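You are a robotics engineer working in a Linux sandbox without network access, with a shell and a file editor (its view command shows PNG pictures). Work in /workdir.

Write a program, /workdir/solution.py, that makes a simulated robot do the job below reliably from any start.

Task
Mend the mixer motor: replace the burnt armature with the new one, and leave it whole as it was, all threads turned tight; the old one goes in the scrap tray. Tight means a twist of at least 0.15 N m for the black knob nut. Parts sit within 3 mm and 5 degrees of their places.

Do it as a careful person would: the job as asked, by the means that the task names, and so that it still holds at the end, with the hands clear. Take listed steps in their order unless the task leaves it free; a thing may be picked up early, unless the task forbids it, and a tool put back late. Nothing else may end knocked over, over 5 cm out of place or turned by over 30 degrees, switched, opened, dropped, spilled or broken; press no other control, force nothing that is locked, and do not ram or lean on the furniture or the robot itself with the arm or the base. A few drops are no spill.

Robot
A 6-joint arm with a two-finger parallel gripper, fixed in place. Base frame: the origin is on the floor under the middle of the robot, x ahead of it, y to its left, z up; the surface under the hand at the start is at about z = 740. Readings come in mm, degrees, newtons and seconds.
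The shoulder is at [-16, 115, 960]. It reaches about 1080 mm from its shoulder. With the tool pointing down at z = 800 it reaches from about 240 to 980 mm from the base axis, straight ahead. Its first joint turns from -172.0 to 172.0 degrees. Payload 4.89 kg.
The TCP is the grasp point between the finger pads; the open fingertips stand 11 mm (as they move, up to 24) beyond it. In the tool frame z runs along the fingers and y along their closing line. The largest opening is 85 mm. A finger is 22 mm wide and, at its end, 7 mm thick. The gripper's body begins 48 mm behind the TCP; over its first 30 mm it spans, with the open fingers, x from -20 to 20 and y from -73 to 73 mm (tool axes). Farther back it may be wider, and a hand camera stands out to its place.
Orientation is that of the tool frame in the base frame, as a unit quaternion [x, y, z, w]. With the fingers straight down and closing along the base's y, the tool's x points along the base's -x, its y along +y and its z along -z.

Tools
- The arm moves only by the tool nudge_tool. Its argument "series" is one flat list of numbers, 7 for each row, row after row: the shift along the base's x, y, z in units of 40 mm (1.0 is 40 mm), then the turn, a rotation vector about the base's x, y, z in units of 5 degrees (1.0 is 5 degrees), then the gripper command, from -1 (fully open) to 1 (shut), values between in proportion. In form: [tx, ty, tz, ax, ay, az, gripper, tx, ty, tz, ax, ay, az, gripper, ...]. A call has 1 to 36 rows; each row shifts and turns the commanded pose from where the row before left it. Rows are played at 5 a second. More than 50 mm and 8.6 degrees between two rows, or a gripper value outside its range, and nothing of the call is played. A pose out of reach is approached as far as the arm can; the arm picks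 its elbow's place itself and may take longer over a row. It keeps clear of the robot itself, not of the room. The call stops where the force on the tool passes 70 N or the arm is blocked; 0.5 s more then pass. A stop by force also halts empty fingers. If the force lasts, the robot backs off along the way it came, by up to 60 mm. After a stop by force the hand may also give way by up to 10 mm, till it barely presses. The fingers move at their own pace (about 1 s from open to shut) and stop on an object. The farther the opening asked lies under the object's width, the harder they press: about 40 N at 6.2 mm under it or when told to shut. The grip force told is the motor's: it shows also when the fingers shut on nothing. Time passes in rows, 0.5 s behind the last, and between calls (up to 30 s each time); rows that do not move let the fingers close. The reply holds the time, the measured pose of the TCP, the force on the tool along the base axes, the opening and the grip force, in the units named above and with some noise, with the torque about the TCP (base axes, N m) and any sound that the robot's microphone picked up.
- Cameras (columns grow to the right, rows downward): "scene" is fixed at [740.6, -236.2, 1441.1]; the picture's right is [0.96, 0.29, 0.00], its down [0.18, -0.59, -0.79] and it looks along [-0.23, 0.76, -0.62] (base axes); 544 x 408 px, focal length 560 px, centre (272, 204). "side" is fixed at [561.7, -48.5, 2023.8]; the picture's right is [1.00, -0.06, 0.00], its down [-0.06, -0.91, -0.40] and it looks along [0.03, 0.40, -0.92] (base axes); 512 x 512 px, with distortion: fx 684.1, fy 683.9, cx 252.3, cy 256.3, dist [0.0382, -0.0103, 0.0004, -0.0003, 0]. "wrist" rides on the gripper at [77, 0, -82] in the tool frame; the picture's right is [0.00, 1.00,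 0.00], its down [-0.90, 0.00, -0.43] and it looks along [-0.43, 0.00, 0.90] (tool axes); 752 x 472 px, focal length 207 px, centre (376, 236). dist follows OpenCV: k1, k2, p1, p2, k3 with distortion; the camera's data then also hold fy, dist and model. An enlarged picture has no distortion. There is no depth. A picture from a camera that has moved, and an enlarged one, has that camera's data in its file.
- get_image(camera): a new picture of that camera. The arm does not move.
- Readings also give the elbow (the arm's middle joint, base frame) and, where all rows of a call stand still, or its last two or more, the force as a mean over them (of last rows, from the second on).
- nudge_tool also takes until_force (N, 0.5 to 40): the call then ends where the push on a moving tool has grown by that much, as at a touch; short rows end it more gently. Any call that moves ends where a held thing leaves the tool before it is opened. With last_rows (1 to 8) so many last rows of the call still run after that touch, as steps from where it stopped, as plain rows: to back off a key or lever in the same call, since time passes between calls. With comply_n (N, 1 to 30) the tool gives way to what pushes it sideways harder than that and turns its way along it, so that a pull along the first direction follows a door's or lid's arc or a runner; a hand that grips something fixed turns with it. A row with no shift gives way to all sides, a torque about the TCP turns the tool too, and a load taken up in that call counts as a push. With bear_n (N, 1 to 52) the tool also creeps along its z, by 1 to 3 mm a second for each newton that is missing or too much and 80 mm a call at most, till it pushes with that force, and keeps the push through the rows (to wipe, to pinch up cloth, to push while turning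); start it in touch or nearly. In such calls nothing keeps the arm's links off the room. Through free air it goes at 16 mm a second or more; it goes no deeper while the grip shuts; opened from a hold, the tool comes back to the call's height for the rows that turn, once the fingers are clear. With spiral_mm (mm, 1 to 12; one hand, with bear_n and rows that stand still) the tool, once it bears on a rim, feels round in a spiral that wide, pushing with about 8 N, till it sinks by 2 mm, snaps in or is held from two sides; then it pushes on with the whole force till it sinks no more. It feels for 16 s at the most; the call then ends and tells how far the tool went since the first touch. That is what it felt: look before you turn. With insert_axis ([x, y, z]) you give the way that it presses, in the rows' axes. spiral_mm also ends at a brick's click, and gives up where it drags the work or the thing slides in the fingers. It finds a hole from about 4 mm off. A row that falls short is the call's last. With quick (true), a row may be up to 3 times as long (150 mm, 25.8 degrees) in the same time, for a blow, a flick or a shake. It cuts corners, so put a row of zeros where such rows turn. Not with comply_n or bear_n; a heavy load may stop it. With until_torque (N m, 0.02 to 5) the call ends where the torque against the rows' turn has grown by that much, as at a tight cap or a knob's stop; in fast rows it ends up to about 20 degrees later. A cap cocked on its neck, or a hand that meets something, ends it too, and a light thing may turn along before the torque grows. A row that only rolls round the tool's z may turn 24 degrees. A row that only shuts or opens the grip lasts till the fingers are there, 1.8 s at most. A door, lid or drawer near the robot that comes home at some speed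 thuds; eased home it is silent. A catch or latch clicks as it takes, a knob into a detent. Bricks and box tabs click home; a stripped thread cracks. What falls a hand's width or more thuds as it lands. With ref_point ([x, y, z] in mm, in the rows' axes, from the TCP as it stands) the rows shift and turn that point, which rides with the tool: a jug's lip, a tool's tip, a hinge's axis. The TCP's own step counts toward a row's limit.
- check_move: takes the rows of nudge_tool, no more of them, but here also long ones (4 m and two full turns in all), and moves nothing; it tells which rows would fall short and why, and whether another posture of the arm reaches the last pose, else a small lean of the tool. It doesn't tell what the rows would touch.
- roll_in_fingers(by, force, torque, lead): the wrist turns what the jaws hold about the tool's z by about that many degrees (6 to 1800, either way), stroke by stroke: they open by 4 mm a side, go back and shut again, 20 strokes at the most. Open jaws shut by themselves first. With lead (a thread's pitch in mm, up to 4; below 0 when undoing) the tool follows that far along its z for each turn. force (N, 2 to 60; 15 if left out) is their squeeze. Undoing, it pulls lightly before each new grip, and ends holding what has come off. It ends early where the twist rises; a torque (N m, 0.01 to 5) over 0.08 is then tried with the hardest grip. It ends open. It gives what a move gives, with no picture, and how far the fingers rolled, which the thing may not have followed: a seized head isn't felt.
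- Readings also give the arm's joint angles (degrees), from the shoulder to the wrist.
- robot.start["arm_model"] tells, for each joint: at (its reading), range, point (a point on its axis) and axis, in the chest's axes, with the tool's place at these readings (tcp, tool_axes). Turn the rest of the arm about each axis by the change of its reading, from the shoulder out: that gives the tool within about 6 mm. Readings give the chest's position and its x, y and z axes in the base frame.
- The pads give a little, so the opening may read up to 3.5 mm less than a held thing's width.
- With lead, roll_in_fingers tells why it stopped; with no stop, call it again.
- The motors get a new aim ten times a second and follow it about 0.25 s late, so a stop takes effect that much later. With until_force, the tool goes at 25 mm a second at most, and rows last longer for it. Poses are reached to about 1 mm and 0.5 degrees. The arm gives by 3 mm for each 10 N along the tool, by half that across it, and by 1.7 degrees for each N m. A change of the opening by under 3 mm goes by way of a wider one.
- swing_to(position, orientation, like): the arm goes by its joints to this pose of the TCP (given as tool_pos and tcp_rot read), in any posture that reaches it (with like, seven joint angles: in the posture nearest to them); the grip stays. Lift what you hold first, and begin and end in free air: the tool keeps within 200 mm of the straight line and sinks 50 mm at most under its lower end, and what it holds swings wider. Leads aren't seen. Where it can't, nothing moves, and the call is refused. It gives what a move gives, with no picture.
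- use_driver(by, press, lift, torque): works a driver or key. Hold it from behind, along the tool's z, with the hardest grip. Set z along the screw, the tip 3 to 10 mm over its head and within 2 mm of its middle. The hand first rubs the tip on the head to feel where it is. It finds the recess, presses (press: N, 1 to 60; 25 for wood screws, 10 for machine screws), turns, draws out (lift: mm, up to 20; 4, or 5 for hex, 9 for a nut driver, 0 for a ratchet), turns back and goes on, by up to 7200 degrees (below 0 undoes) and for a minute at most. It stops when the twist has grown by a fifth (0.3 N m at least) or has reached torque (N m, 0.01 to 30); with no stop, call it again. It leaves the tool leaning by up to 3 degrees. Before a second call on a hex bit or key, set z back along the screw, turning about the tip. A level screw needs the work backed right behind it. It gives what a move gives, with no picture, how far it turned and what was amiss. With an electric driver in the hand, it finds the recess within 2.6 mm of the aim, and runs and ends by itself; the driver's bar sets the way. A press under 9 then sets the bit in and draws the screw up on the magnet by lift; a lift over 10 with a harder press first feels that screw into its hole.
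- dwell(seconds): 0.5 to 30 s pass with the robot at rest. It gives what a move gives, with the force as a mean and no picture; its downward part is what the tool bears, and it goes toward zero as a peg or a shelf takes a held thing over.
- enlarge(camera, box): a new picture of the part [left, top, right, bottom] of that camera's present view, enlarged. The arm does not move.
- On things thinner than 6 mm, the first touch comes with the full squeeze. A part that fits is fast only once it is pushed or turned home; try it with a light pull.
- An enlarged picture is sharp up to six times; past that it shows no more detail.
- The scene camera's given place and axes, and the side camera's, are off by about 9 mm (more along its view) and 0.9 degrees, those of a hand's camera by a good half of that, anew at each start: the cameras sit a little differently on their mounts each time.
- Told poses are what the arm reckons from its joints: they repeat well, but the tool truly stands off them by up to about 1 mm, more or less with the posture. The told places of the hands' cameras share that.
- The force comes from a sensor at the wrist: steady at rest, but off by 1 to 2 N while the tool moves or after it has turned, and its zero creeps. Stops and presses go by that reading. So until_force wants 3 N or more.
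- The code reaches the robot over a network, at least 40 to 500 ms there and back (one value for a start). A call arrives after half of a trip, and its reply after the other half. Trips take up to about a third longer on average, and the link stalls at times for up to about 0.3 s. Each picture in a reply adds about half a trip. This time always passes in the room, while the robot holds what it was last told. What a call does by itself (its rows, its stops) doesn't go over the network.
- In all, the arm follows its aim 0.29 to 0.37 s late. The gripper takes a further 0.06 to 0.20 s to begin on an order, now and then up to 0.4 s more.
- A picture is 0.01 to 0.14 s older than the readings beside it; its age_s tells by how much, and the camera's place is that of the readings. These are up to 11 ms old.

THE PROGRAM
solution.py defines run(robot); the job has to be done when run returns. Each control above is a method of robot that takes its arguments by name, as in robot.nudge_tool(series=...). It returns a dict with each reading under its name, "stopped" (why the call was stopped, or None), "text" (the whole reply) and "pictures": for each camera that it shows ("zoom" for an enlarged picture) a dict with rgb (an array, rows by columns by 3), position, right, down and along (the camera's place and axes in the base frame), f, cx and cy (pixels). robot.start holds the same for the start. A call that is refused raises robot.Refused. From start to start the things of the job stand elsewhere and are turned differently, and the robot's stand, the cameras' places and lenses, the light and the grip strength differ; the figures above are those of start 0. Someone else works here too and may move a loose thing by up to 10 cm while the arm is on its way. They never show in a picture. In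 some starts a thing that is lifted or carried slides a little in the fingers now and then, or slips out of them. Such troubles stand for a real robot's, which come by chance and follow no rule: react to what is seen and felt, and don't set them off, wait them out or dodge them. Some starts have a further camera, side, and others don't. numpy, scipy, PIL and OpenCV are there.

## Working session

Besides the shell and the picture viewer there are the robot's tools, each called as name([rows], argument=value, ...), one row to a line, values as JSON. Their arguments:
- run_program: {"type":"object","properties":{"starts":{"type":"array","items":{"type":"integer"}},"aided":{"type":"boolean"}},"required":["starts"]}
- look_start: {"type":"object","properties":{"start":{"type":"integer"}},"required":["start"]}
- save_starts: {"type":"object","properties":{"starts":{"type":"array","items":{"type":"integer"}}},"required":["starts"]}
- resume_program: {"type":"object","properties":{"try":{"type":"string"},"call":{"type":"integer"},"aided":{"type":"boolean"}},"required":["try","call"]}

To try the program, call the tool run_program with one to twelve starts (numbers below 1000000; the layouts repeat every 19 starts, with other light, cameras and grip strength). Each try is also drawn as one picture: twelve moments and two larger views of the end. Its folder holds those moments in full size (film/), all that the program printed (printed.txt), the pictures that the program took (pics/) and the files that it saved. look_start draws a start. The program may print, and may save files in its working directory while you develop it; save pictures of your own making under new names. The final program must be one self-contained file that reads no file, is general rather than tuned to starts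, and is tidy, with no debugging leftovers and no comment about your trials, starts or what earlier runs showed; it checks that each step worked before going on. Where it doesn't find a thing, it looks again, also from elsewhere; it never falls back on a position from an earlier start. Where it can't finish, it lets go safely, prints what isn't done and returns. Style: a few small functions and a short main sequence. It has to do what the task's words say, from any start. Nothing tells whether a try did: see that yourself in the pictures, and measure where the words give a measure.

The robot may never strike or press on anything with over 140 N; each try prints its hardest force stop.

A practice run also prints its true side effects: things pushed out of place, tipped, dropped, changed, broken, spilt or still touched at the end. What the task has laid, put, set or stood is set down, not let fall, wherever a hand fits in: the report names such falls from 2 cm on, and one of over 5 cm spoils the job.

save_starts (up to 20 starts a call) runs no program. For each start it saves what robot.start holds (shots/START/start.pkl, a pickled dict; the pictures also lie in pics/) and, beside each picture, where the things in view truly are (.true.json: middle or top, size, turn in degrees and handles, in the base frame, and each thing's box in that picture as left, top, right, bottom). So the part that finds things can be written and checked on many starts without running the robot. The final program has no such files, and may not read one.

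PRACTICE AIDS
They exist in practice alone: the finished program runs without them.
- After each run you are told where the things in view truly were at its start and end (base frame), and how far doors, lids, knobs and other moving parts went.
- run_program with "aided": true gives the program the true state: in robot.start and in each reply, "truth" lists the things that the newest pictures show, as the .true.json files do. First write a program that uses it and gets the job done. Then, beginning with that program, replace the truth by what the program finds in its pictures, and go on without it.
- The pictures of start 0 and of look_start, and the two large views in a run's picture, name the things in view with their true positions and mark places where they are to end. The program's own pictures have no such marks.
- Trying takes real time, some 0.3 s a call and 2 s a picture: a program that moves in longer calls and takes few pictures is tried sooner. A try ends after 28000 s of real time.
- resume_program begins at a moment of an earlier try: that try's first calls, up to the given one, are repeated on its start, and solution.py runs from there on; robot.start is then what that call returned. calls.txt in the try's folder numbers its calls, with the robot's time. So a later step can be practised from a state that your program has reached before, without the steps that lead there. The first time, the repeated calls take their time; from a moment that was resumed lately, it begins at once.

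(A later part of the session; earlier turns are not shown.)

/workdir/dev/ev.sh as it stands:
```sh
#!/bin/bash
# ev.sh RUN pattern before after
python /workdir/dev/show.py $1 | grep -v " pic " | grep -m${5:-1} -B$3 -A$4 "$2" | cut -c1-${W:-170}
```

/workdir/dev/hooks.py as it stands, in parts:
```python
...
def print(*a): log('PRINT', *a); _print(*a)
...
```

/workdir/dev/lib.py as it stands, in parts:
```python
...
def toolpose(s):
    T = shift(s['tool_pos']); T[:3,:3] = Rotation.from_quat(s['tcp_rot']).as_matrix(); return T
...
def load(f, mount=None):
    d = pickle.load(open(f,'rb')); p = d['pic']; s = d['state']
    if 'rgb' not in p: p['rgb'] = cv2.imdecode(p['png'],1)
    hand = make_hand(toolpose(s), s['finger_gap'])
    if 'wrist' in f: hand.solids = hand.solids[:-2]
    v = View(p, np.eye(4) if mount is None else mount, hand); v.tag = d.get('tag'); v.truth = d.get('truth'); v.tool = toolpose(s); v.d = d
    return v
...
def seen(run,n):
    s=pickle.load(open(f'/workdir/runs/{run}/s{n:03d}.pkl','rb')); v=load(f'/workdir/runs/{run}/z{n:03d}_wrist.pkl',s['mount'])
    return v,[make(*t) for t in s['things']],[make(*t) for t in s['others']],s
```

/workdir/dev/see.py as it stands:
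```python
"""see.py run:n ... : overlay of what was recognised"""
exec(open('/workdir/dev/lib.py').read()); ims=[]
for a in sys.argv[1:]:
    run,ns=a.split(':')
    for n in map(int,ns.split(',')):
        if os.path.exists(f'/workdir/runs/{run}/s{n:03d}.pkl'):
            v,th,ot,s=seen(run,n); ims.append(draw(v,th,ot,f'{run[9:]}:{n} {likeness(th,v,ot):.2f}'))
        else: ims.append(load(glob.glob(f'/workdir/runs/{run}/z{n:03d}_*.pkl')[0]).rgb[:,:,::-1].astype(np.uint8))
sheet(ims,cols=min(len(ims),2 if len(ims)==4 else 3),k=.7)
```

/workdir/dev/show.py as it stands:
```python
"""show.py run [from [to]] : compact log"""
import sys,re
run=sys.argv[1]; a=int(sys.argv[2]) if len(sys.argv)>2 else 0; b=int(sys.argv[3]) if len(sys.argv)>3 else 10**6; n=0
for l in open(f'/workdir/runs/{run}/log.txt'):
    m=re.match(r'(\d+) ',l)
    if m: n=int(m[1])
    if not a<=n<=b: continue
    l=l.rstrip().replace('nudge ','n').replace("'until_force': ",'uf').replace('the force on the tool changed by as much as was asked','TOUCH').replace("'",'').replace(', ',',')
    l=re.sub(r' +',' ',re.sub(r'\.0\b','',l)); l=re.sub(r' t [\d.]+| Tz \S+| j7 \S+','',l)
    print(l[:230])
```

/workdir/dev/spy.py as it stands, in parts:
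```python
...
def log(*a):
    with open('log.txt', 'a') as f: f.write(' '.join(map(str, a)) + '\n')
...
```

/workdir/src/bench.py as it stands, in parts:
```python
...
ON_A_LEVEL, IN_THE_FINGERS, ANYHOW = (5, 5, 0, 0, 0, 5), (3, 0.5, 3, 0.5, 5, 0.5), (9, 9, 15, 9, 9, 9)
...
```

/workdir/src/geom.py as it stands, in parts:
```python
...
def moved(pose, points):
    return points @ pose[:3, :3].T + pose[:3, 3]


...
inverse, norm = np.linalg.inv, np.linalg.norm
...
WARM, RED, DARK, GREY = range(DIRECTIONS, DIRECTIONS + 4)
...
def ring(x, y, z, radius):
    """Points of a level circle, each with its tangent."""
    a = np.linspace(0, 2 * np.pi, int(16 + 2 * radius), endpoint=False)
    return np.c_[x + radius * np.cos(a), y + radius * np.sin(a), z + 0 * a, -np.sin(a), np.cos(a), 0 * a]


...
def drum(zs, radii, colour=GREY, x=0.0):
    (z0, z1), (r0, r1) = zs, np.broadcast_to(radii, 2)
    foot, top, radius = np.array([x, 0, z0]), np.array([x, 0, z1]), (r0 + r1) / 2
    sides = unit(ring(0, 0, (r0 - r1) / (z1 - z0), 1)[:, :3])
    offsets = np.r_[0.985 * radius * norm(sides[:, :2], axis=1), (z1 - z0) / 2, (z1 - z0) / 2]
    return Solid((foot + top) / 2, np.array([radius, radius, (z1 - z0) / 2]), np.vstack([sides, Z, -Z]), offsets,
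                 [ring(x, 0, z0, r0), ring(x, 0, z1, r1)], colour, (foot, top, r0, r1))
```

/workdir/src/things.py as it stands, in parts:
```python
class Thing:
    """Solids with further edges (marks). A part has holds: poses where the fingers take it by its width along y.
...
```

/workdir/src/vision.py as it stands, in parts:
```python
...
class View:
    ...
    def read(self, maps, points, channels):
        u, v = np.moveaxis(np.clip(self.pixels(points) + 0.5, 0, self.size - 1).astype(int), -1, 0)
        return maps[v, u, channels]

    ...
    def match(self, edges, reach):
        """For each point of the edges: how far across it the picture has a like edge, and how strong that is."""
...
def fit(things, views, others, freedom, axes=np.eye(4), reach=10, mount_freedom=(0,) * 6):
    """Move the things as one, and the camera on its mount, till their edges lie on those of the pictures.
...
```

View /tmp/b.png

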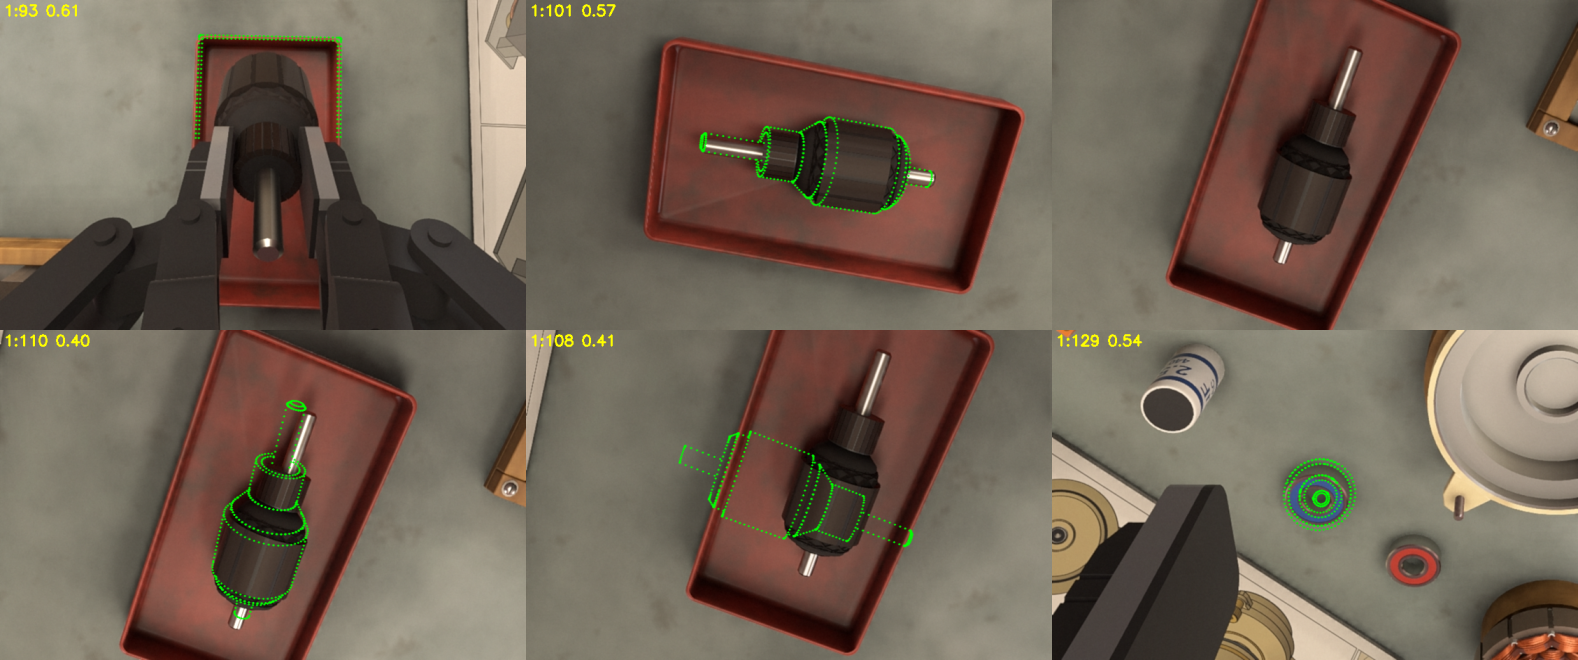

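```bash
cd /workdir && python dev/show.py 015_start16 | grep -v " pic \|^[0-9]* n1 " | awk '/STEP scrap/{f=1} f' | awk '/SEE.*armature 0\.[0-4]/{getline; next} {print}' | cut -c1-150 | grep -v "104[01]\|1039" | head -70; echo;  dev/ev.sh 015_start21 "does not sit" 7 36 | grep -v "^[0-9]* n1 "
```

```text
STEP scrap [burnt armature] frame [644.7 489.9 740. ] tilt 0 yaw -44.8
 SEE 89 scrap tray 0.65 [633. 720. 755.] tilt 0 err [-1. 0.8 -0.2] t0
 CONFIRM True [632. 720. 755.] [633. 720. 755.] tilt 0 err [-1. 0.8 -0.2] t0
90 n14 [644.8,490.4,897.7] h-15 l0.4 F [-1.4,2.1,1.2] gap 70.3 0.1
 SEE 91 burnt armature 0.82 [645. 490. 807.] tilt 0 err [-0.4 0.9 0. ] t0
96 n10 {uf6} [644.7,489.5,843.7] h-15 l0.3 F [-0.8,-0.4,-0.5] gap 37.2 0
100 n10 {uf15} [644.7,490.2,888.6] h-15 l0.3 F [0.4,-0.1,-4.3] gap 22.7 34.5
 SEE 101 burnt armature 0.77 [645. 490. 852.] tilt 0.4 err [-0.3 0.4 0.5] t0 slide [-0.1 -0.1 -0.2] [-0.1 -0.4 0. ]
102 n18 [640.6,729.1,896.7] h49 l29.4 F [-2.9,4.7,-2.2] gap 22.7 34.9
 SEE 103 scrap tray 0.63 [636. 720. 755.] tilt 0 err [ 1.6 1.3 -0.2] t0
 SEE 104 burnt armature 0.75 [652. 743. 864.] tilt 29.7 err [-0.5 0.9 0.3] t29 slide [-0. 0.1 0. ] [-0.1 -0. 0. ]
105 n6 [644.1,729.2,838.7] h49 l29.4 F [-3.1,4.6,-1.9] gap 22.7 34.9
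106 n10 {uf4} [644,729,827.2] h49 l29.6 F [0.7,1.3,-2.2] gap 22.7 34.5 stopped in row 8: TOUCH
107 n11 {uf15} [612.3,692.2,787.2] h49 l30.2 F [-1.9,-3.2,8.2] gap 22.7 35
109 n4 [612.3,692.2,836.6] h49 l29.7 F [-0.7,-0.7,-0.3] gap 36.4 0
 SEE 118 burnt armature 0.52 [632. 713. 762.] tilt 88.7 err [ 3.3 -3.5 -0.5] t90
 CONFIRM False [625. 706. 755.] [631. 715. 755.] tilt 86.5 err [ 2. -1.7 -7.8] t90
 SEE 158 burnt armature 0.59 [628. 718. 771.] tilt 78.9 err [-1.3 0.8 8.1] t90
 CONFIRM False [625. 706. 755.] [629. 718. 767.] tilt 79.3 err [-0.2 0.8 4.1] t90
 SEE 171 burnt armature 0.50 [651. 743. 743.] tilt 106.3 err [ 21.6 25.8 -20. ] t90
 CONFIRM False [634. 735. 768.] [648. 741. 758.] tilt 106.4 err [18.8 24.3 -5.3] t90
PRINT scrap: the burnt armature is not to be seen
 SEE 208 burnt armature 0.54 [629. 717. 757.] tilt 91.6 err [-0.3 0.1 -5.9] t90
 CONFIRM True [625. 706. 755.] [629. 717. 764.] tilt 89.4 err [-0. -0.1 0.5] t90
 SEE 212 scrap tray 0.77 [634. 718. 755.] tilt 0 err [ 0.3 -0.5 -0.2] t0
 CONFIRM True [636. 720. 755.] [634. 718. 755.] tilt 0 err [ 0.3 -0.5 -0.2] t0
213 n14 [610,697.2,834.5] h50 l14.3 F [0.5,-1.3,-0.4] gap 70 0
 SEE 214 burnt armature 0.80 [629. 718. 764.] tilt 89.4 err [-0.4 0.5 0.5] t90
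219 n10 {uf6} [609.9,695.3,778.7] h49 l14.4 F [0.5,0.1,0.1] gap 36.7 0
222 n4 {uf15} [609.3,694.8,796.3] h49 l14.1 F [0.1,-0.5,-3.6] gap 22.4 34.8
 SEE 223 burnt armature 0.66 [628. 717. 781.] tilt 89 err [-0.7 0.4 0.7] t89 slide [-0.1 -0.1 0.2] [-0. 0.1 -0.1]
224 n25 [640,718.6,877] h-124 l24.1 F [7.8,-10.6,-9.5] gap 22.4 34.4
 SEE 225 scrap tray 0.64 [636. 720. 755.] tilt 0 err [ 2. 1.4 -0.2] t0
 SEE 226 burnt armature 0.67 [627. 709. 848.] tilt 54.9 err [-0.1 1.2 -0. ] t55 slide [-0.1 -0.1 0.1] [0. 0.2 0. ]
227 n6 [641.4,719.7,818.9] h-124 l24.1 F [7.3,-11,-7.9] gap 22.4 35.3
228 n10 {uf4} [641.6,720.1,804] h-124 l23.9 F [-0.3,-0.3,-0.7] gap 0 28 stopped in row 9: the held thing left the tool
PRINT scrap: stopped in row 9: the held thing left the tool; the commanded pose is now the measured one
 SEE 234 burnt armature 0.58 [616. 720. 763.] tilt 103.4 err [ 0.6 -0.6 -0.2] t90
235 n15 [579.8,674.1,1038.6] h152 l0.1 F [-8,15.1,7.1] gap 84.8 0
 CONFIRM False [600. 703. 795.] [615. 721. 760.] tilt 103.8 err [ 0.1 0.3 -2.9] t90
239 n3 [591.7,664.7,1038.6] h151 l0.1 F [-9,14.7,7.4] gap 84.8 0
247 n36 [850.5,30.7,1038.4] h20 l0.2 F [-4.4,9.4,4.1] gap 84.8 0.1
248 n8 [901.7,-95.6,1038.1] h-6 l0.2 F [-3,7.4,3.1] gap 84.8 0.1
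255 n34 [537.3,410.2,1038.9] h40 l0.3 F [-4.7,9.4,3.4] gap 84.8 0.1
 SEE 263 burnt armature 0.66 [615. 722. 760.] tilt 103.4 err [ 0.2 0.7 -3.3] t90
264 n14 [576.7,676.6,1038.5] h153 l0.3 F [-7.3,14.7,7.1] gap 84.8 0.1
 CONFIRM False [623. 715. 776.] [615. 722. 760.] tilt 103.3 err [-0. 0.6 -2.9] t90
 SEE 269 burnt armature 0.50 [614. 698. 826.] tilt 17.7 err [ -1.4 -22.8 62.9] t90
 CONFIRM False [611. 703. 795.] [609. 705. 785.] tilt 17.3 err [ -6. -15.7 21.7] t90
273 n26 [865.3,268.7,1038.7] h18 l0.3 F [-5.1,8,3.8] gap 84.8 0.1
280 n27 [590.2,663.8,1038.8] h-49 l0.3 F [-3.1,4.8,1.6] gap 84.8 0
303 n13 [747.3,460.3,1038.5] h-66 l0.3 F [-1.8,4.2,0.7] gap 84.8 0.1
 SEE 306 burnt armature 0.61 [983. 614. 789.] tilt 36.6 err [ 368.3 -107.2 25.7] t90
 CONFIRM False [985. 610. 788.] [991. 616. 779.] tilt 37.1 err [ 376. -104.8 16. ] t90
PRINT scrap: the burnt armature is not to be seen
 SEE 326 burnt armature 0.52 [613. 723. 758.] tilt 104.3 err [-2.2 1.7 -5. ] t90
327 n15 [575.6,675.7,1038.6] h153 l0.2 F [-7.9,14.2,6] gap 84.8 0
 CONFIRM True [616. 719. 761.] [614. 722. 758.] tilt 103.6 err [-0.9 1.2 -4.5] t90
329 n15 [580.3,651,1038.9] h52 l0.1 F [-6.2,10.2,3.9] gap 84.8 0.1
 SEE 330 scrap tray 0.75 [635. 718. 755.] tilt 0 err [ 0.5 -0.9 -0.2] t0
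 CONFIRM True [636. 720. 755.] [635. 718. 755.] tilt 0 err [ 0.5 -0.9 -0.2] t0
331 n15 [544.8,408,1038.7] h40 l0.1 F [-5.5,10.5,3.6] gap 84.8 0.1
PRINT scrap: the hand cant get at the burnt armature
 SEE 335 burnt armature 0.52 [615. 721. 762.] tilt 107.8 err [ 0.3 0.4 -1. ] t90
336 n14 [577.4,675.9,1038.8] h153 l0.4 F [-7.6,15,5.9] gap 84.8 0
 CONFIRM False [614. 722. 758.] [615. 721. 761.] tilt 103.9 err [ 0.1 0.3 -1.8] t90
 SEE 341 burnt armature 0.52 [614. 698. 826.] tilt 18 err [ -1. -22.9 63.5] t90
 CONFIRM False [610. 702. 795.] [610. 705. 786.] tilt 17.7 err [ -5.3 -15.7 22.5] t90
345 n20 [576.1,675.4,1038.9] h153 l0.3 F [-7.7,14.5,5.8] gap 84.8 0.1
 SEE 351 burnt armature 0.53 [614. 697. 831.] tilt 17.9 err [ -1.1 -23.8 68. ] t90

241 roll_ 0 {by: 1800,lead: 0.8,torque: 0.25} [474.4,446.4,881.5] h-119 l0.4 F [0.8,-0.3,-4.5] gap 37.7 0.1 [fingers rolled: 1020,strokes: 7]
242 roll_ 0 {by: 1800,lead: 0.8,torque: 0.25} [473.9,446.3,880.6] h-119 l1 F [1.2,-0.2,-4.3] gap 37.7 0.1 [fingers rolled: 900,strokes: 6]
243 roll_ 0 {by: 1800,lead: 0.8,torque: 0.25} [474.4,447,880.7] h30 l0.5 F [0.3,0.6,1.7] gap 37.7 0.1 the twist at the wrist rose to the torque asked for [fingers rolled:
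244 n5 [474.3,446.8,935.7] h30 l0.5 F [-0.3,0.7,1.8] gap 38 0.1
 SEE 245 knob nut 0.93 [473. 446. 861.] tilt 0 err [-2.2 -1. 2.8] t0
PRINT mount: the knob nut does not sit in its place
247 n8 [472.9,445.8,1039.9] h47 l0.2 F [0.2,0.6,2.2] gap 85.3 0.1
 SEE 248 knob nut 0.96 [479. 450. 849.] tilt 18.9 err [ 3.6 3.5 -8.6] t0
249 n14 [478.3,450.9,1039.9] h147 l0.1 F [-0.6,1.6,5.7] gap 85.3 0
 CONFIRM True [473. 446. 861.] [475. 448. 858.] tilt 13.4 err [0.5 1.2 0.4] t0
251 n33 [472.5,447.1,932.2] h-105 l6.1 F [1.2,-0.1,-3.8] gap 70.5 0.1
 SEE 252 knob nut 0.67 [476. 449. 858.] tilt 13.4 err [0.7 1.5 0.4] t0
255 n10 {uf6} [473.5,447.5,877.4] h-107 l6.1 F [0.2,0,0.1] gap 38.5 0.1
258 roll_ 0 {by: -1800,lead: -0.8,torque: 0.6} [472.7,446.4,878.8] h-177 l6.1 F [-1.1,1.2,9.9] gap 38 0 [fingers rolled: -1010,strokes: 6]
259 roll_ 0 {by: -1800,lead: -0.8,torque: 0.6} [472.7,446.1,880.1] h-177 l6.4 F [-0.7,1,9.8] gap 35.9 0.1 [fingers rolled: -720,strokes: 5]
260 roll_ 0 {by: -1800,lead: -0.8,torque: 0.6} [471.6,445.9,883] h-176 l5.4 F [-0.9,1.6,10.3] gap 36.9 0.1 [fingers rolled: -720,strokes: 7]
261 roll_ 0 {by: -1800,lead: -0.8,torque: 0.6} [472.7,445.7,889.1] h-176 l4.9 F [-1.2,1.1,9.7] gap 35.9 0.1 [fingers rolled: -720,strokes: 5]
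262 roll_ 0 {by: -1800,lead: -0.8,torque: 0.6} [471.7,445.7,894.3] h-176 l5.1 F [-0.8,1.1,9.6] gap 35.9 0 [fingers rolled: -720,strokes: 5]
263 roll_ 0 {by: -1800,lead: -0.8,torque: 0.6} [470.5,445.1,898.1] h-176 l5.1 F [-1.1,1,9.5] gap 0 30.1 the jaws are shut,and hold nothing [fingers rolled: 0,strokes: 0]
PRINT mount: the knob nut has not come off into the fingers
265 n19 [475.7,448.7,1039.1] h47 l0.1 F [-0.6,0.6,5.9] gap 84.8 0
 SEE 266 knob nut 0.99 [478. 450. 855.] tilt 18.7 err [ 3.4 3.4 -8.1] t0
267 n14 [478.2,451.1,1038.9] h147 l0 F [-1.1,1,9.6] gap 84.8 0.1
 CONFIRM True [476. 449. 858.] [476. 449. 863.] tilt 15.5 err [0.7 1.8 0.1] t0
269 n12 [473.7,447.6,936.3] h75 l7.9 F [-0.6,0.8,7.9] gap 69.9 0
 SEE 270 knob nut 0.65 [476. 449. 863.] tilt 15.5 err [0.8 1.9 0.1] t0
275 n9 {uf6} [472.5,447.2,882.5] h73 l7.8 F [0.1,0.1,0.3] gap 38 0
280 roll_ 0 {by: -1800,lead: -0.8,torque: 0.6} [469.4,446.7,889] h-177 l6.8 F [-0.2,0.1,1.7] gap 23.7 37 it has come off its thread and is still held [fingers rolled: -29
```

```bash
cd /workdir && python dev/see.py 015_start21:245,248,250,252 015_start16:234,306; python dev/show.py 015_start23 | grep -v " pic \|^[0-9]* n1 " | awk '/STEP park \[bearing/{f=1} /STEP mount \[new/{f=0} f' | cut -c1-150 | grep -v ",104[01]\|,1039"; dev/ev.sh 015_start23 "not gone home" 9 0; dev/ev.sh 015_start15 "armature has slipped" 6 50 | grep -v "^[0-9]* n1 " | head -42
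```

```text
STEP park [bearing bridge] frame [468.4 383.2 740. ] tilt 0 yaw -45.2
78 n13 [467.8,383.1,913.1] h-46 l0.2 F [3.5,0.2,-6.8] gap 70 0.1
 SEE 79 bearing bridge 0.85 [468. 383. 837.] tilt 0 err [ 0.3 -0.2 0.5] t0
81 n10 {uf6} [468,383.3,858.3] h-45 l0.1 F [-0.1,0.7,0.2] gap 37.9 0.2
87 n10 {uf15} [467.8,382.5,902.3] h-45 l0.1 F [0.4,0.4,-0.2] gap 23.9 35.7
 SEE 88 bearing bridge 0.93 [468. 383. 883.] tilt 0.2 err [-0.2 -0.3 -0.1] t0 slide [ 0.3 -0.8 -0.3] [-0.1 0.3 0. ]
89 n15 [453.1,194.6,797.6] h-45 l0.3 F [0.4,1.4,0.8] gap 0 29.1 stopped in row 15: the held thing left the tool
PRINT park: stopped in row 15: the held thing left the tool; the commanded pose is now the measured one
 SEE 92 bearing bridge 0.11 [450. 202. 801.] tilt 179.3 err [-19.4 -63.7 49.3] t90
 CONFIRM False [453. 195. 778.] [450. 202. 801.] tilt 179.3 err [-19.4 -63.7 49.3] t90
 SEE 94 bearing bridge 0.74 [470. 266. 750.] tilt 90.3 err [ 1. -0.2 -1.9] t90
 CONFIRM True [473. 267. 751.] [469. 265. 752.] tilt 90.3 err [ 0.4 -0.5 -0. ] t90
101 n20 [490.6,235.1,821.7] h-52 l44.7 F [-2.2,-0.3,0.3] gap 70 0
 SEE 102 bearing bridge 0.91 [469. 265. 752.] tilt 90.3 err [ 0.5 -0.5 -0. ] t90
105 n10 {uf6} [492,235.2,766.6] h-52 l44.6 F [0.9,0.3,0] gap 37.9 0
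109 n4 {uf15} [491.7,235.2,784] h-51 l44.5 F [-0.4,0.2,-1.4] gap 23.9 35.9
 SEE 110 bearing bridge 0.87 [469. 266. 769.] tilt 89.9 err [ 0.1 0.2 -0.3] t90 slide [-1. 0.5 1.8] [ 0.1 3.7 -0.8]
111 n21 [377.1,180.1,852.3] h-27 l48.7 F [2.8,1,0.7] gap 23.9 35.4
 SEE 112 bearing bridge 0.89 [397. 172. 813.] tilt 89.8 err [ 3.7 -1.7 -1.7] t90 slide [-1.8 -0.1 3.9] [-0.4 1.9 -0. ]
113 n3 [372.8,183,835.9] h-27 l50.4 F [2.5,0.5,2.1] gap 23.7 0.9
114 n11 {uf4} [372.8,183.1,836.2] h-27 l50.4 F [-0.1,0.7,1.2] gap 10.4 35.7 stopped in row 2: TOUCH
PRINT park: the bearing bridge has not met the table where it should
115 n21 {uf5} [372.5,183.2,836.2] h-27 l50.4 F [-0.5,-0.2,1.8] gap 10.4 35.7 stopped in row 2: TOUCH
 SEE 118 bearing bridge 0.28 [397. 165. 768.] tilt 95 err [34.4 52.7 15.2] t0
 CONFIRM False [393. 174. 798.] [397. 165. 768.] tilt 95 err [34.4 52.7 15.2] t0
 SEE 120 bearing bridge 0.70 [511. 337. 754.] tilt 87.8 err [147.5 224.9 1.5] t0
 CONFIRM False [489. 310. 790.] [527. 356. 713.] tilt 87.8 err [164.3 243.9 -40.1] t0
 SEE 123 bearing bridge 0.26 [463. 356. 781.] tilt 91.1 err [ 99.5 244.3 27.7] t0
 CONFIRM False [445. 358. 752.] [463. 356. 781.] tilt 91.1 err [ 99.5 244.3 27.7] t0
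 SEE 124 bearing bridge 0.49 [519. 334. 783.] tilt 75 err [156.1 221.8 29.7] t0
 CONFIRM False [517. 330. 754.] [519. 334. 783.] tilt 75 err [156.1 221.8 29.7] t0
 SEE 125 bearing bridge 0.33 [357. 78. 704.] tilt 72.6 err [ -5.9 -33.7 -49.2] t0
 CONFIRM False [385. 102. 754.] [357. 78. 704.] tilt 72.6 err [ -5.9 -33.7 -49.2] t0
 SEE 127 bearing bridge 0.24 [399. 165. 798.] tilt 88.5 err [36. 53.2 44.5] t0
 CONFIRM False [393. 174. 798.] [399. 165. 798.] tilt 88.5 err [36. 53.2 44.5] t0
 SEE 129 bearing bridge 0.39 [344. 64. 686.] tilt 73.8 err [-18.7 -48.4 -67.5] t0
 CONFIRM False [361. 66. 751.] [344. 64. 686.] tilt 73.8 err [-18.7 -48.4 -67.5] t0
 SEE 130 bearing bridge 0.54 [268. 30. 751.] tilt 89.9 err [-95.2 -82.4 -2.1] t0
 CONFIRM False [261. 38. 752.] [285. 37. 785.] tilt 89.9 err [-78.2 -74.7 31.7] t0
 SEE 133 bearing bridge 0.90 [363. 113. 752.] tilt 2.9 err [-0.1 0.8 -1.5] t0
 CONFIRM True [369. 110. 753.] [363. 113. 753.] tilt 1.2 err [ 0.1 0.6 -0.4] t0
138 n17 [364.3,113.6,827] h58 l1.3 F [-4.7,-0.8,5.6] gap 70.4 0.1
 SEE 139 bearing bridge 0.94 [363. 113. 753.] tilt 1.2 err [ 0.4 0.6 -0.4] t0
142 n10 {uf6} [364.1,112.8,772.7] h59 l1 F [0.2,-0.2,0.1] gap 38.4 0
145 n4 {uf15} [363.4,112.7,790.7] h59 l1 F [-0.6,0.2,-1.7] gap 23.9 36.2
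 SEE 146 bearing bridge 0.90 [363. 112. 772.] tilt 1 err [-0. 0.1 0.9] t0 slide [ 0.7 -0.1 -1.4] [0.2 0.5 0. ]
147 n15 [435.2,172,797.2] h-8 l0.2 F [2.4,0.7,-5] gap 0 26.5 stopped in row 11: the held thing left the tool
PRINT park: stopped in row 11: the held thing left the tool; the commanded pose is now the measured one
 SEE 150 bearing bridge 0.44 [436. 168. 745.] tilt 5.3 err [38.3 9. -7.6] t0
 CONFIRM False [434. 172. 778.] [436. 168. 745.] tilt 5.3 err [38.3 9. -7.6] t0
 SEE 152 bearing bridge 0.94 [398. 159. 752.] tilt 0.9 err [ 0.2 0. -0.9] t0
 CONFIRM True [402. 152. 753.] [398. 159. 753.] tilt 0.2 err [ 0.1 -0.2 0.4] t0
157 n16 [397.9,158,828] h13 l0.2 F [2.3,0.2,-2.8] gap 70.4 0.1
 SEE 158 bearing bridge 0.93 [398. 159. 753.] tilt 0.2 err [-0. -0.3 0.4] t0
160 n10 {uf6} [398.2,158.3,773.1] h13 l0.3 F [0.5,-0.1,0.4] gap 38.4 0
166 n4 {uf15} [398.5,158.6,791.7] h13 l0.3 F [0.4,-0.4,-1.5] gap 23.9 35.7
 SEE 167 bearing bridge 0.90 [398. 158. 772.] tilt 0.3 err [-0. 0.2 0.1] t0 slide [ 0.2 -0.7 -0.4] [-0.2 0.4 0.2]
168 n11 [273.6,274.2,798.4] h-45 l0.5 F [2.8,-0.4,-4.3] gap 0 24.8
PRINT park: the bearing bridge has slipped out
 SEE 171 bearing bridge 0.49 [283. 282. 777.] tilt 93.6 err [-11.5 15.2 23.9] t0
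 CONFIRM False [273. 275. 779.] [283. 282. 777.] tilt 93.6 err [-11.5 15.2 23.9] t0
 SEE 173 bearing bridge 0.45 [229. 156. 798.] tilt 91 err [ -64.8 -111.4 45. ] t0
 CONFIRM False [229. 167. 790.] [229. 156. 798.] tilt 91 err [ -64.8 -111.4 45. ] t0
 SEE 174 bearing bridge 0.39 [440. 357. 757.] tilt 66.5 err [145.9 89.6 4.2] t0
 CONFIRM False [445. 359. 752.] [440. 357. 757.] tilt 66.5 err [145.9 89.6 4.2] t0
 SEE 175 bearing bridge 0.47 [301. 252. 812.] tilt 90.1 err [ 6.8 -14.8 59.4] t0
 CONFIRM False [309. 247. 790.] [301. 252. 812.] tilt 90.1 err [ 6.8 -14.8 59.4] t0
 SEE 176 bearing bridge 0.41 [207. 192. 729.] tilt 98.4 err [-87.1 -74.7 -24.1] t0
 CONFIRM False [209. 207. 790.] [207. 192. 729.] tilt 98.4 err [-87.1 -74.7 -24.1] t0
 SEE 178 bearing bridge 0.15 [270. 283. 741.] tilt 88.3 err [-24.2 16.4 -12. ] t0
 CONFIRM False [273. 275. 779.] [270. 283. 741.] tilt 88.3 err [-24.2 16.4 -12. ] t0
 SEE 180 bearing bridge 0.54 [208. 97. 752.] tilt 90 err [ -86.2 -169.6 -1.1] t0
 CONFIRM False [197. 103. 752.] [214. 104. 767.] tilt 90 err [ -79.9 -163. 13.8] t0
 SEE 183 bearing bridge 0.83 [294. 267. 751.] tilt 0.5 err [-0.1 0.3 -1.7] t0
 CONFIRM True [297. 271. 753.] [294. 267. 754.] tilt 0.8 err [-0.1 0.3 1.1] t0
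188 n15 [293.5,266.3,829.3] h125 l1 F [-3.6,-0.1,7.6] gap 70.4 0
 SEE 189 bearing bridge 0.92 [294. 267. 754.] tilt 0.8 err [ 0.1 -0.2 1.1] t0
194 n10 {uf6} [293.4,266.8,773.6] h124 l0.9 F [0.1,-0.4,0.2] gap 38.4 0.1
197 n4 {uf15} [293.5,267.1,791.9] h124 l0.9 F [-0.1,0.5,-1.3] gap 22.8 35.8
 SEE 198 bearing bridge 0.90 [294. 267. 759.] tilt 0.5 err [ 0.1 -0.1 0.5] t1 slide [-0.3 0.1 14. ] [ 0.1 -0.4 0.2]
199 n11 [432.7,183.9,812.2] h135 l0.5 F [-0.6,0.6,-0.3] gap 22.8 35.2
 SEE 200 bearing bridge 0.88 [433. 184. 779.] tilt 0.3 err [ 0.4 0.1 -0.2] t0 slide [ 0.1 -0. -0.2] [ 0.1 0.2 -0. ]
201 n3 [432.8,184.1,795.2] h135 l0.5 F [0.3,0.8,0.5] gap 22.8 36.5
202 n11 {uf4} [433.2,184.3,787.3] h135 l0.6 F [-0.5,0,-0.1] gap 22.8 35.4 stopped in row 8: TOUCH
204 n4 [432.7,184.2,842.5] h135 l0.6 F [-0.2,-0.4,-0.7] gap 37.2 0
 SEE 205 bearing bridge 0.91 [434. 184. 753.] tilt 0 err [-0.1 -0.1 0.5] t0
STEP scrap [burnt armature] frame [468.4 383.2 740. ] tilt 0 yaw -45.2
 SEE 207 scrap tray 0.73 [498. 593. 755.] tilt 0 err [ 0.2 -0.7 -0.3] t0
 CONFIRM True [495. 584. 755.] [498. 593. 755.] tilt 0 err [ 0.2 -0.7 -0.3] t0
208 n15 [467.9,382.4,898.9] h-15 l0.3 F [4.1,0.2,-9.2] gap 70 0
 SEE 209 burnt armature 0.82 [468. 383. 807.] tilt 0 err [ 0.3 -0.1 -0. ] t0
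214 n9 {uf6} [468.4,382.7,843.5] h-15 l0.3 F [0.1,-0.1,0] gap 37.2 0.1
217 n10 {uf15} [467.9,382.8,888.6] h-15 l0.2 F [0.1,0.2,-4.5] gap 22.8 35.1
 SEE 218 burnt armature 0.74 [467. 383. 851.] tilt 0.2 err [-0.6 -0.2 0.5] t0 slide [ 0.5 -0.2 -0.1] [ 0.1 -0.1 0. ]
219 n20 [500.9,604.6,897.2] h75 l29.6 F [-3.2,-0.3,1.1] gap 22.8 36
 SEE 220 scrap tray 0.54 [498. 595. 755.] tilt 0 err [ 0.1 0.6 -0.2] t0
PRINT scrap: the tray is no longer where it was
221 n5 {uf15} [501.2,604.4,917.1] h75 l29.6 F [0.4,0.1,-4] gap 22.8 35.6
 SEE 223 scrap tray 0.66 [498. 590. 755.] tilt 0 err [ 0.3 -3.9 -0.3] t0
 CONFIRM True [498. 593. 755.] [498. 590. 755.] tilt 0 err [ 0.3 -3.9 -0.3] t0
224 n10 [501.7,601.4,896.8] h75 l29.4 F [-0.3,0.4,-3.9] gap 22.8 35.7
 SEE 225 scrap tray 0.61 [498. 592. 755.] tilt 0 err [ 0.4 -1.8 -0.2] t0
 SEE 226 burnt armature 0.75 [506. 618. 865.] tilt 27.8 err [ 0.2 0.1 -0.2] t28 slide [0. 0. 0.3] [-0.1 2.1 0. ]
227 n6 [501.6,603.2,839.2] h75 l31.7 F [0,0.6,-3.6] gap 22.8 36.7
228 n10 {uf4} [501.6,602.8,827.3] h76 l31.8 F [0,-0.7,-2.7] gap 22.8 35.8 stopped in row 7: TOUCH
229 n11 {uf15} [490.3,558.5,791.9] h76 l32.6 F [0.1,0.3,-3.7] gap 22.8 35.5 stopped in row 11: TOUCH
231 n4 [490.2,558.7,847.3] h76 l33 F [0.4,0.3,-0.7] gap 37.2 0.1
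 SEE 233 burnt armature 0.82 [496. 587. 763.] tilt 89.3 err [ 0.6 0. -0.4] t90
 CONFIRM True [495. 577. 760.] [495. 587. 764.] tilt 88.9 err [ 0.4 -0.5 1. ] t90
295 n1 [495.1,354.2,902.4] h15 l0.6 F [0.8,-0.5,-0.2] gap 23.7 35.7
296 n1 [495.3,354.2,902.4] h15 l0.6 F [0.5,-0.7,-0.5] gap 23.7 36.1
297 n1 [495.7,355.5,902.8] h15 l0.2 F [0.9,-0.6,-0.6] gap 23.7 35.6
298 n1 [495.5,354.4,902.4] h15 l0.6 F [1.2,-0.1,-0.7] gap 23.7 35.5
299 n3 {uf8} [495.7,354.7,892.4] h15 l0.6 F [-1,0.2,-0.1] gap 23.7 36.6
 SEE 300 knob nut 0.86 [496. 354. 876.] tilt 0.7 err [ 0.2 0.5 -0.8] t0 slide [ 1. 0. -1.1] [ 0. 0.5 -0. ]
301 n1 [496.5,354.5,891.6] h15 l0.6 F [-0.9,0.1,0] gap 23.7 35.7
302 n12 {uf6} [496.2,354.5,876.5] h15 l0.5 F [0.1,0.5,0.2] gap 23.7 36.2 stopped in row 12: TOUCH
303 n3 [496.8,354.7,899.3] h15 l1 F [-0.2,0.4,0.1] gap 23.7 36.2
PRINT mount: the knob nut has not gone home
209 n4 {uf15} [652,344.7,857.1] h15 l0.3 F [0,0,-3.3] gap 8 33.6
PRINT mount: the new armature has slipped out
210 n21 {uf5} [652.7,344.6,857.1] h15 l0.2 F [1,-0.1,0.5] gap 8 34 stopped in row 4: TOUCH
212 n12 [651.5,345.2,1040.2] h30 l0.3 F [0.1,-0.7,0.1] gap 85.2 0.1
 SEE 213 new armature 0.89 [652. 344. 806.] tilt 0.5 err [ 0.6 -0.7 2.7] t0
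214 n14 [651.2,343.8,1039.8] h130 l0.1 F [2.2,-3,2.2] gap 85.2 0.1
 CONFIRM True [652. 345. 820.] [652. 345. 804.] tilt 0.3 err [ 1. -0.4 0.5] t0
216 n14 [651.7,343.9,894.7] h30 l0.3 F [0.4,-0.2,0.9] gap 70.4 0
 SEE 217 new armature 0.87 [652. 344. 804.] tilt 0.3 err [ 0.6 -0.7 0.5] t0
220 n10 {uf6} [651.5,344.2,839.6] h29 l0.3 F [0.1,-0.1,0] gap 37.2 0
223 n4 {uf15} [651.3,344.4,857.8] h29 l0.3 F [0.5,-0.4,-4.6] gap 22.4 33.7
 SEE 224 new armature 0.80 [652. 345. 821.] tilt 0.3 err [ 0.8 -0.2 -0.2] t0 slide [-0.4 0.7 0.8] [0.5 0.1 0. ]
225 n14 [503.3,346.7,962.1] h-15 l0.7 F [-0.6,1.5,-5.1] gap 22.4 33.5
 SEE 227 new armature 0.75 [504. 347. 925.] tilt 0.2 err [0.9 0.3 0. ] t0 slide [-0. 0. 0.] [-0.1 0.1 0. ]
229 n15 {uf8} [503.2,347,891.2] h-15 l0.7 F [-0.3,0.1,-3.4] gap 22.4 33.5
 SEE 230 new armature 0.81 [504. 347. 854.] tilt 0.2 err [ 0.8 -0.5 0.2] t0 slide [0. 0. 0.1] [-0. 0. -0.]
232 n36 {uf6} [503.7,346.5,844.1] h-15 l0.8 F [0.3,0.1,-2.9] gap 22.4 33.8 stopped in row 35: TOUCH
234 n4 [503.3,346.4,899.1] h-15 l0.8 F [0.2,-0.2,-0.5] gap 37.2 0.1
 SEE 235 new armature 0.89 [504. 347. 808.] tilt 0 err [-0.3 0.5 1.1] t0
STEP mount [bearing bridge] frame [504.2 347.4 740. ] tilt 0 yaw -44.8
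236 n13 [481.2,167.5,829] h-45 l0.2 F [-0.8,1,-0.6] gap 70 0
 SEE 237 bearing bridge 0.87 [481. 168. 753.] tilt 0 err [ 0.4 -0.3 0.5] t0
239 n10 {uf6} [481.4,167.8,773.5] h-45 l0.3 F [-0.1,0,-0.2] gap 38.1 0.1
242 n4 {uf15} [481,167.5,791.4] h-45 l0.3 F [-0.3,0.3,-1.6] gap 24 33.9
 SEE 243 bearing bridge 0.87 [482. 167. 771.] tilt 0.4 err [ 0.7 -0.7 0.2] t0 slide [-0.9 0.7 0.2] [ 0.1 -0.5 -0.1]
244 n15 [503.4,348.4,909.3] h-45 l0.2 F [0.1,-0.1,-1.1] gap 24 34.2
 SEE 246 bearing bridge 0.89 [504. 348. 889.] tilt 0.8 err [0.6 0.4 0.4] t0 slide [ 0.4 -0. -0.3] [-0. 0.8 -0.1]
250 n4 {uf8} [503.3,347.3,891.3] h-45 l0.4 F [0,-0.5,-0.5] gap 24 33.9
 SEE 251 bearing bridge 0.89 [504. 347. 871.] tilt 0 err [ 0.7 0.3 -0.2] t0 slide [-0.2 0. 0.2] [-0. -0.2 -0. ]
253 n27 {uf6} [503.7,347.3,857.5] h-45 l0.3 F [0.2,0.2,0.4] gap 24 34 stopped in row 27: TOUCH
255 n4 [503.7,347.2,913.3] h-45 l0.3 F [-0.1,0,-0.5] gap 38.1 0
 SEE 256 bearing bridge 0.84 [504. 347. 837.] tilt 0 err [ 1.1 -0.7 -0.1] t0
STEP mount [knob nut] frame [504.4 347.3 740. ] tilt 0 yaw -44.9
257 n12 [400.7,267.2,824.3] h30 l0.3 F [1.7,-2.5,1.3] gap 70 0.1
```

View /tmp/b.png

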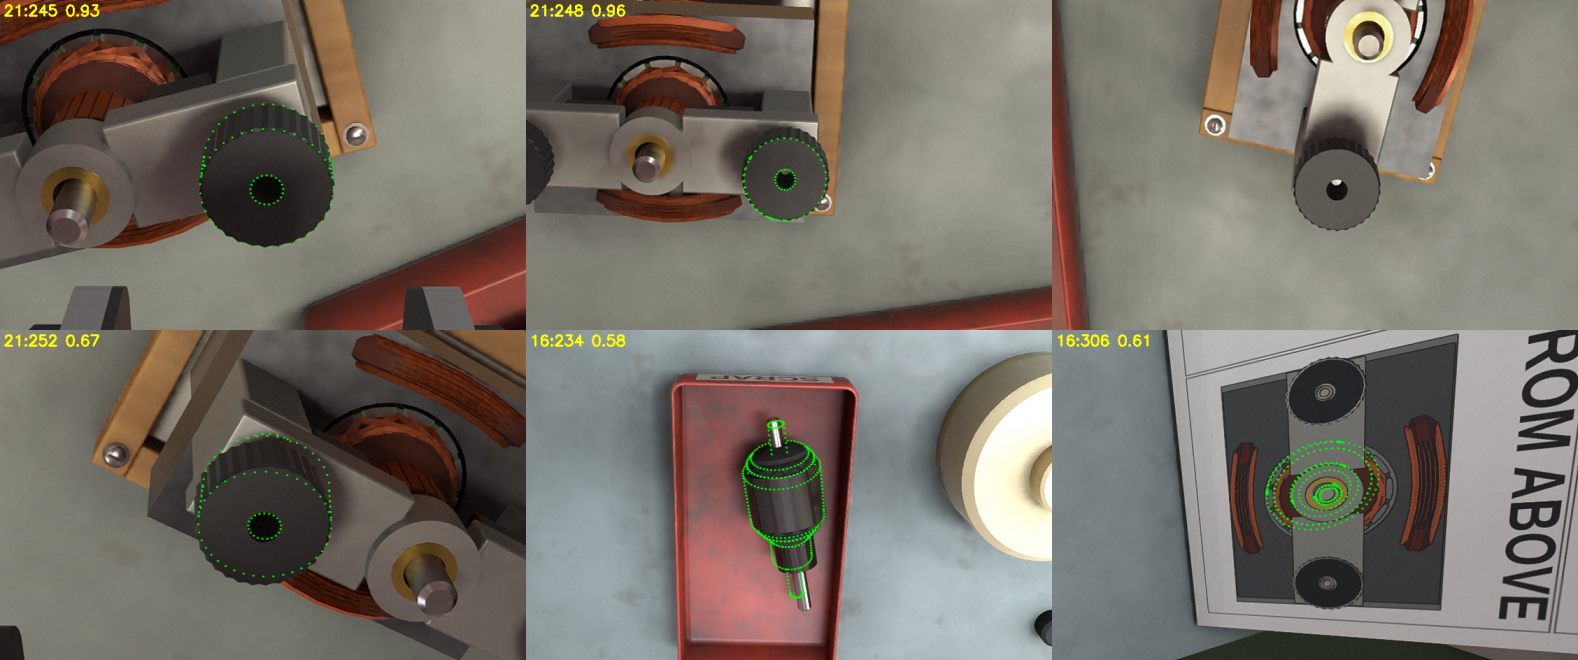

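```bash
cd /workdir && cat > dev/slides.py <<'E'
exec(open('/workdir/dev/lib.py').read()); import re
for f in sorted(glob.glob(f'/workdir/runs/{sys.argv[1]}_*/log.txt')):
    run=f.split('/')[-2]; out=[]; last=None
    for l in open(f):
        if l.startswith('STEP'): out.append('| '+l.split()[1][0]+l.split()[2][2:5]); last=None
        if l.startswith('PRINT') and ('left the tool' in l or 'slipped' in l): out.append('OUT'); last=None
        m=re.match(r'\s+SEE (\d+) (.+?) [01]\.\d\d .*slide',l)
        if m:
            d=pickle.load(open(f'/workdir/runs/{run}/z{int(m[1]):03d}_wrist.pkl','rb')); T=toolpose(d['state'])
            c=min([q for q in d['truth'] if m[2] in q['name']],key=lambda q:norm(T[:3,3]-q['centre'])); p=moved(inverse(T),np.array(c['centre']))
            if last is None or norm(p-last)>1.6: out.append('(%.0f,%.0f)'%(p[0],p[2]))
            last=p
    print(run[9:],' '.join(out))
E
python dev/slides.py 014; python dev/slides.py 015
```

```text
0 | s | pkno (0,23) | pkno (1,23) | pbea (-0,19) | sbur (1,36) | mnew (-0,36) (0,40) | mbea (0,20) | mkno (0,19) | tkno OUT
1 | s | pkno (0,23) | pkno (-0,23) | pbea (-0,43) OUT
13 | s | pkno (-1,23) | pkno (-0,22) | pbea (1,20) | sbur (0,37) | mnew (0,39) | mbea (0,21) | mkno (-0,19) | tkno | mkno (-0,18) | tkno
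8 | s | pkno (-1,24) | pkno (1,23) | pbea (1,21) | sbur (1,36) | mnew (8,37) | mbea (-0,20) | mkno (0,19) | tkno
1 | s | pkno (-0,21) | pkno (-0,19) | pbea (-1,20) | sbur (-1,37) (26,15)
10 | s | pkno (0,18) | pkno (0,21) OUT (-0,21) | pbea (-0,21) | sbur (-1,37) (0,39) | mnew (1,37) | mbea (-0,20) | mkno (-1,19) | mkno (-1,19)
14 | s | pkno (-1,18) | pkno (0,20) | pbea (1,20) | sbur (-0,38) | mnew (0,37) | mbea (0,20) | mkno (1,18) | mkno (0,19)
15 | s | pkno (-1,20) | pkno (-1,22) OUT (1,22) (0,23) (-2,21) | pbea (0,21) | sbur (0,37) | mnew OUT (0,37) | mbea (0,20) | mkno (1,19) | mkno (0,19)
16 | s | pkno (1,19) | pkno (0,19) | pbea (-0,20) | sbur (-0,38) (-25,23) (-25,22) OUT
18 | s | pkno (-0,19) | pkno (-0,23) | pbea (0,21) | sbur (-0,36) | mnew (-0,37) | mbea (2,21) | mkno (-0,19) | mkno (-1,19)
21 | s | pkno (-0,21) | pkno (1,21) | pbea (-1,20) | sbur (-1,36) | mnew (0,38) | mbea (-0,20) | mkno (-0,19) | mkno (-1,19) (0,20) (-1,21)
22 | s | pkno (-0,18) | pkno (1,20) | pbea (0,21) | sbur (1,37) | mnew (0,37) | mbea (0,21) | mkno (1,19) | mkno (0,18)
23 | s | pkno (-0,21) | pkno (1,20) | pbea (0,19) OUT (17,38) (1,20) OUT (1,20) OUT (-0,34) | sbur (-0,38) (1,36) | mnew (0,37) | mbea (0,19) | mkno (1,19) (0,16) (-0,14) | mkno (-0,18)
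24 | s | pkno (0,21) (0,19) | pkno (0,20) OUT
25 | s | pkno (1,20) | pkno (-0,20) OUT
7 | s | pkno (-1,19) | pkno (-1,19) | pbea (-1,21) | sbur (-1,37) | mnew (0,38) | mbea (-1,20) | mkno (-1,19) | mkno (0,19)
```

```bash
cd /workdir
cat > dev/t9.py <<'E'
exec(open('/workdir/dev/lib.py').read()); import re
cases=[]
for f in sorted(glob.glob('/workdir/runs/01[45]_*/log.txt')):
    run=f.split('/')[-2]; k=0
    for l in open(f):
        m=re.match(r'\s+SEE (\d+) knob nut (0\.[89]\d|1\.00) .* tilt ([\d.]+) err',l)
        if m and float(m[3])<4:
            k+=1
            if k%2: continue
            v,th,ot,s=seen(run,int(m[1]))
            if v.tool[2,3]<1000: del v.rgb; cases.append((v,th[0].pose,ot,'slide' in l))
print(len(cases))
def nut(r0,r1,z0,rh): return Thing("knob nut", [drum((0, 8.5), 7, DARK), drum((z0, 20), (r0,r1), DARK)],[ring(0, 0, z, rh) for z in (0, 20)],round=True, width=24)
for par in [(12.15,12.15,8.5,2.95),(12.3,12,8.5,2.95),(12,12.3,8.5,2.95),(12.2,12.2,9.3,2.95),(12.2,12.2,8,2.95),(12.15,12.15,8.5,2.8)]:
    out={True:[],False:[]}
    for v,p,ot,h in cases:
        t=nut(*par); t.pose=p
        if h: fit([t],[v],ot,IN_THE_FINGERS,v.tool,reach=5)
        else: fit([t],[v],ot,(2,2,5,0,0,2),reach=6)
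        c=min([q for q in v.truth if 'knob' in q['name']],key=lambda q:norm(t.middle-q['centre']))
        out[h].append((t.middle-c['centre'])@v.tool[:3,:3])
    print(par,*['%d mean %s sd %s |'%(len(o),np.mean(o,0),np.std(o,0)) for o in out.values()])
E
python dev/t9.py
```

```text
127
(12.15, 12.15, 8.5, 2.95) 73 mean [-0.5  -0.02  0.97] sd [0.51 0.48 0.44] | 54 mean [ 0.2  -0.03 -0.38] sd [0.83 0.51 0.92] |
(12.3, 12, 8.5, 2.95) 73 mean [-0.65 -0.03  0.99] sd [0.49 0.48 0.38] | 54 mean [-0.16 -0.02  0.13] sd [0.75 0.48 0.78] |
(12, 12.3, 8.5, 2.95) 73 mean [-0.17 -0.02  0.78] sd [0.55 0.48 0.44] | 54 mean [ 0.25 -0.03 -0.22] sd [0.63 0.49 0.67] |
(12.2, 12.2, 9.3, 2.95) 73 mean [-0.39 -0.03  0.91] sd [0.69 0.49 0.62] | 54 mean [ 0.67 -0.05 -1.07] sd [0.69 0.49 0.74] |
(12.2, 12.2, 8, 2.95) 73 mean [-1.15 -0.    1.7 ] sd [0.48 0.48 0.4 ] | 54 mean [-0.33 -0.01  0.6 ] sd [0.82 0.51 0.96] |
(12.15, 12.15, 8.5, 2.8) 73 mean [-0.49 -0.02  0.96] sd [0.5  0.49 0.42] | 54 mean [ 0.2   0.03 -0.18] sd [0.8  0.51 0.82] |
```

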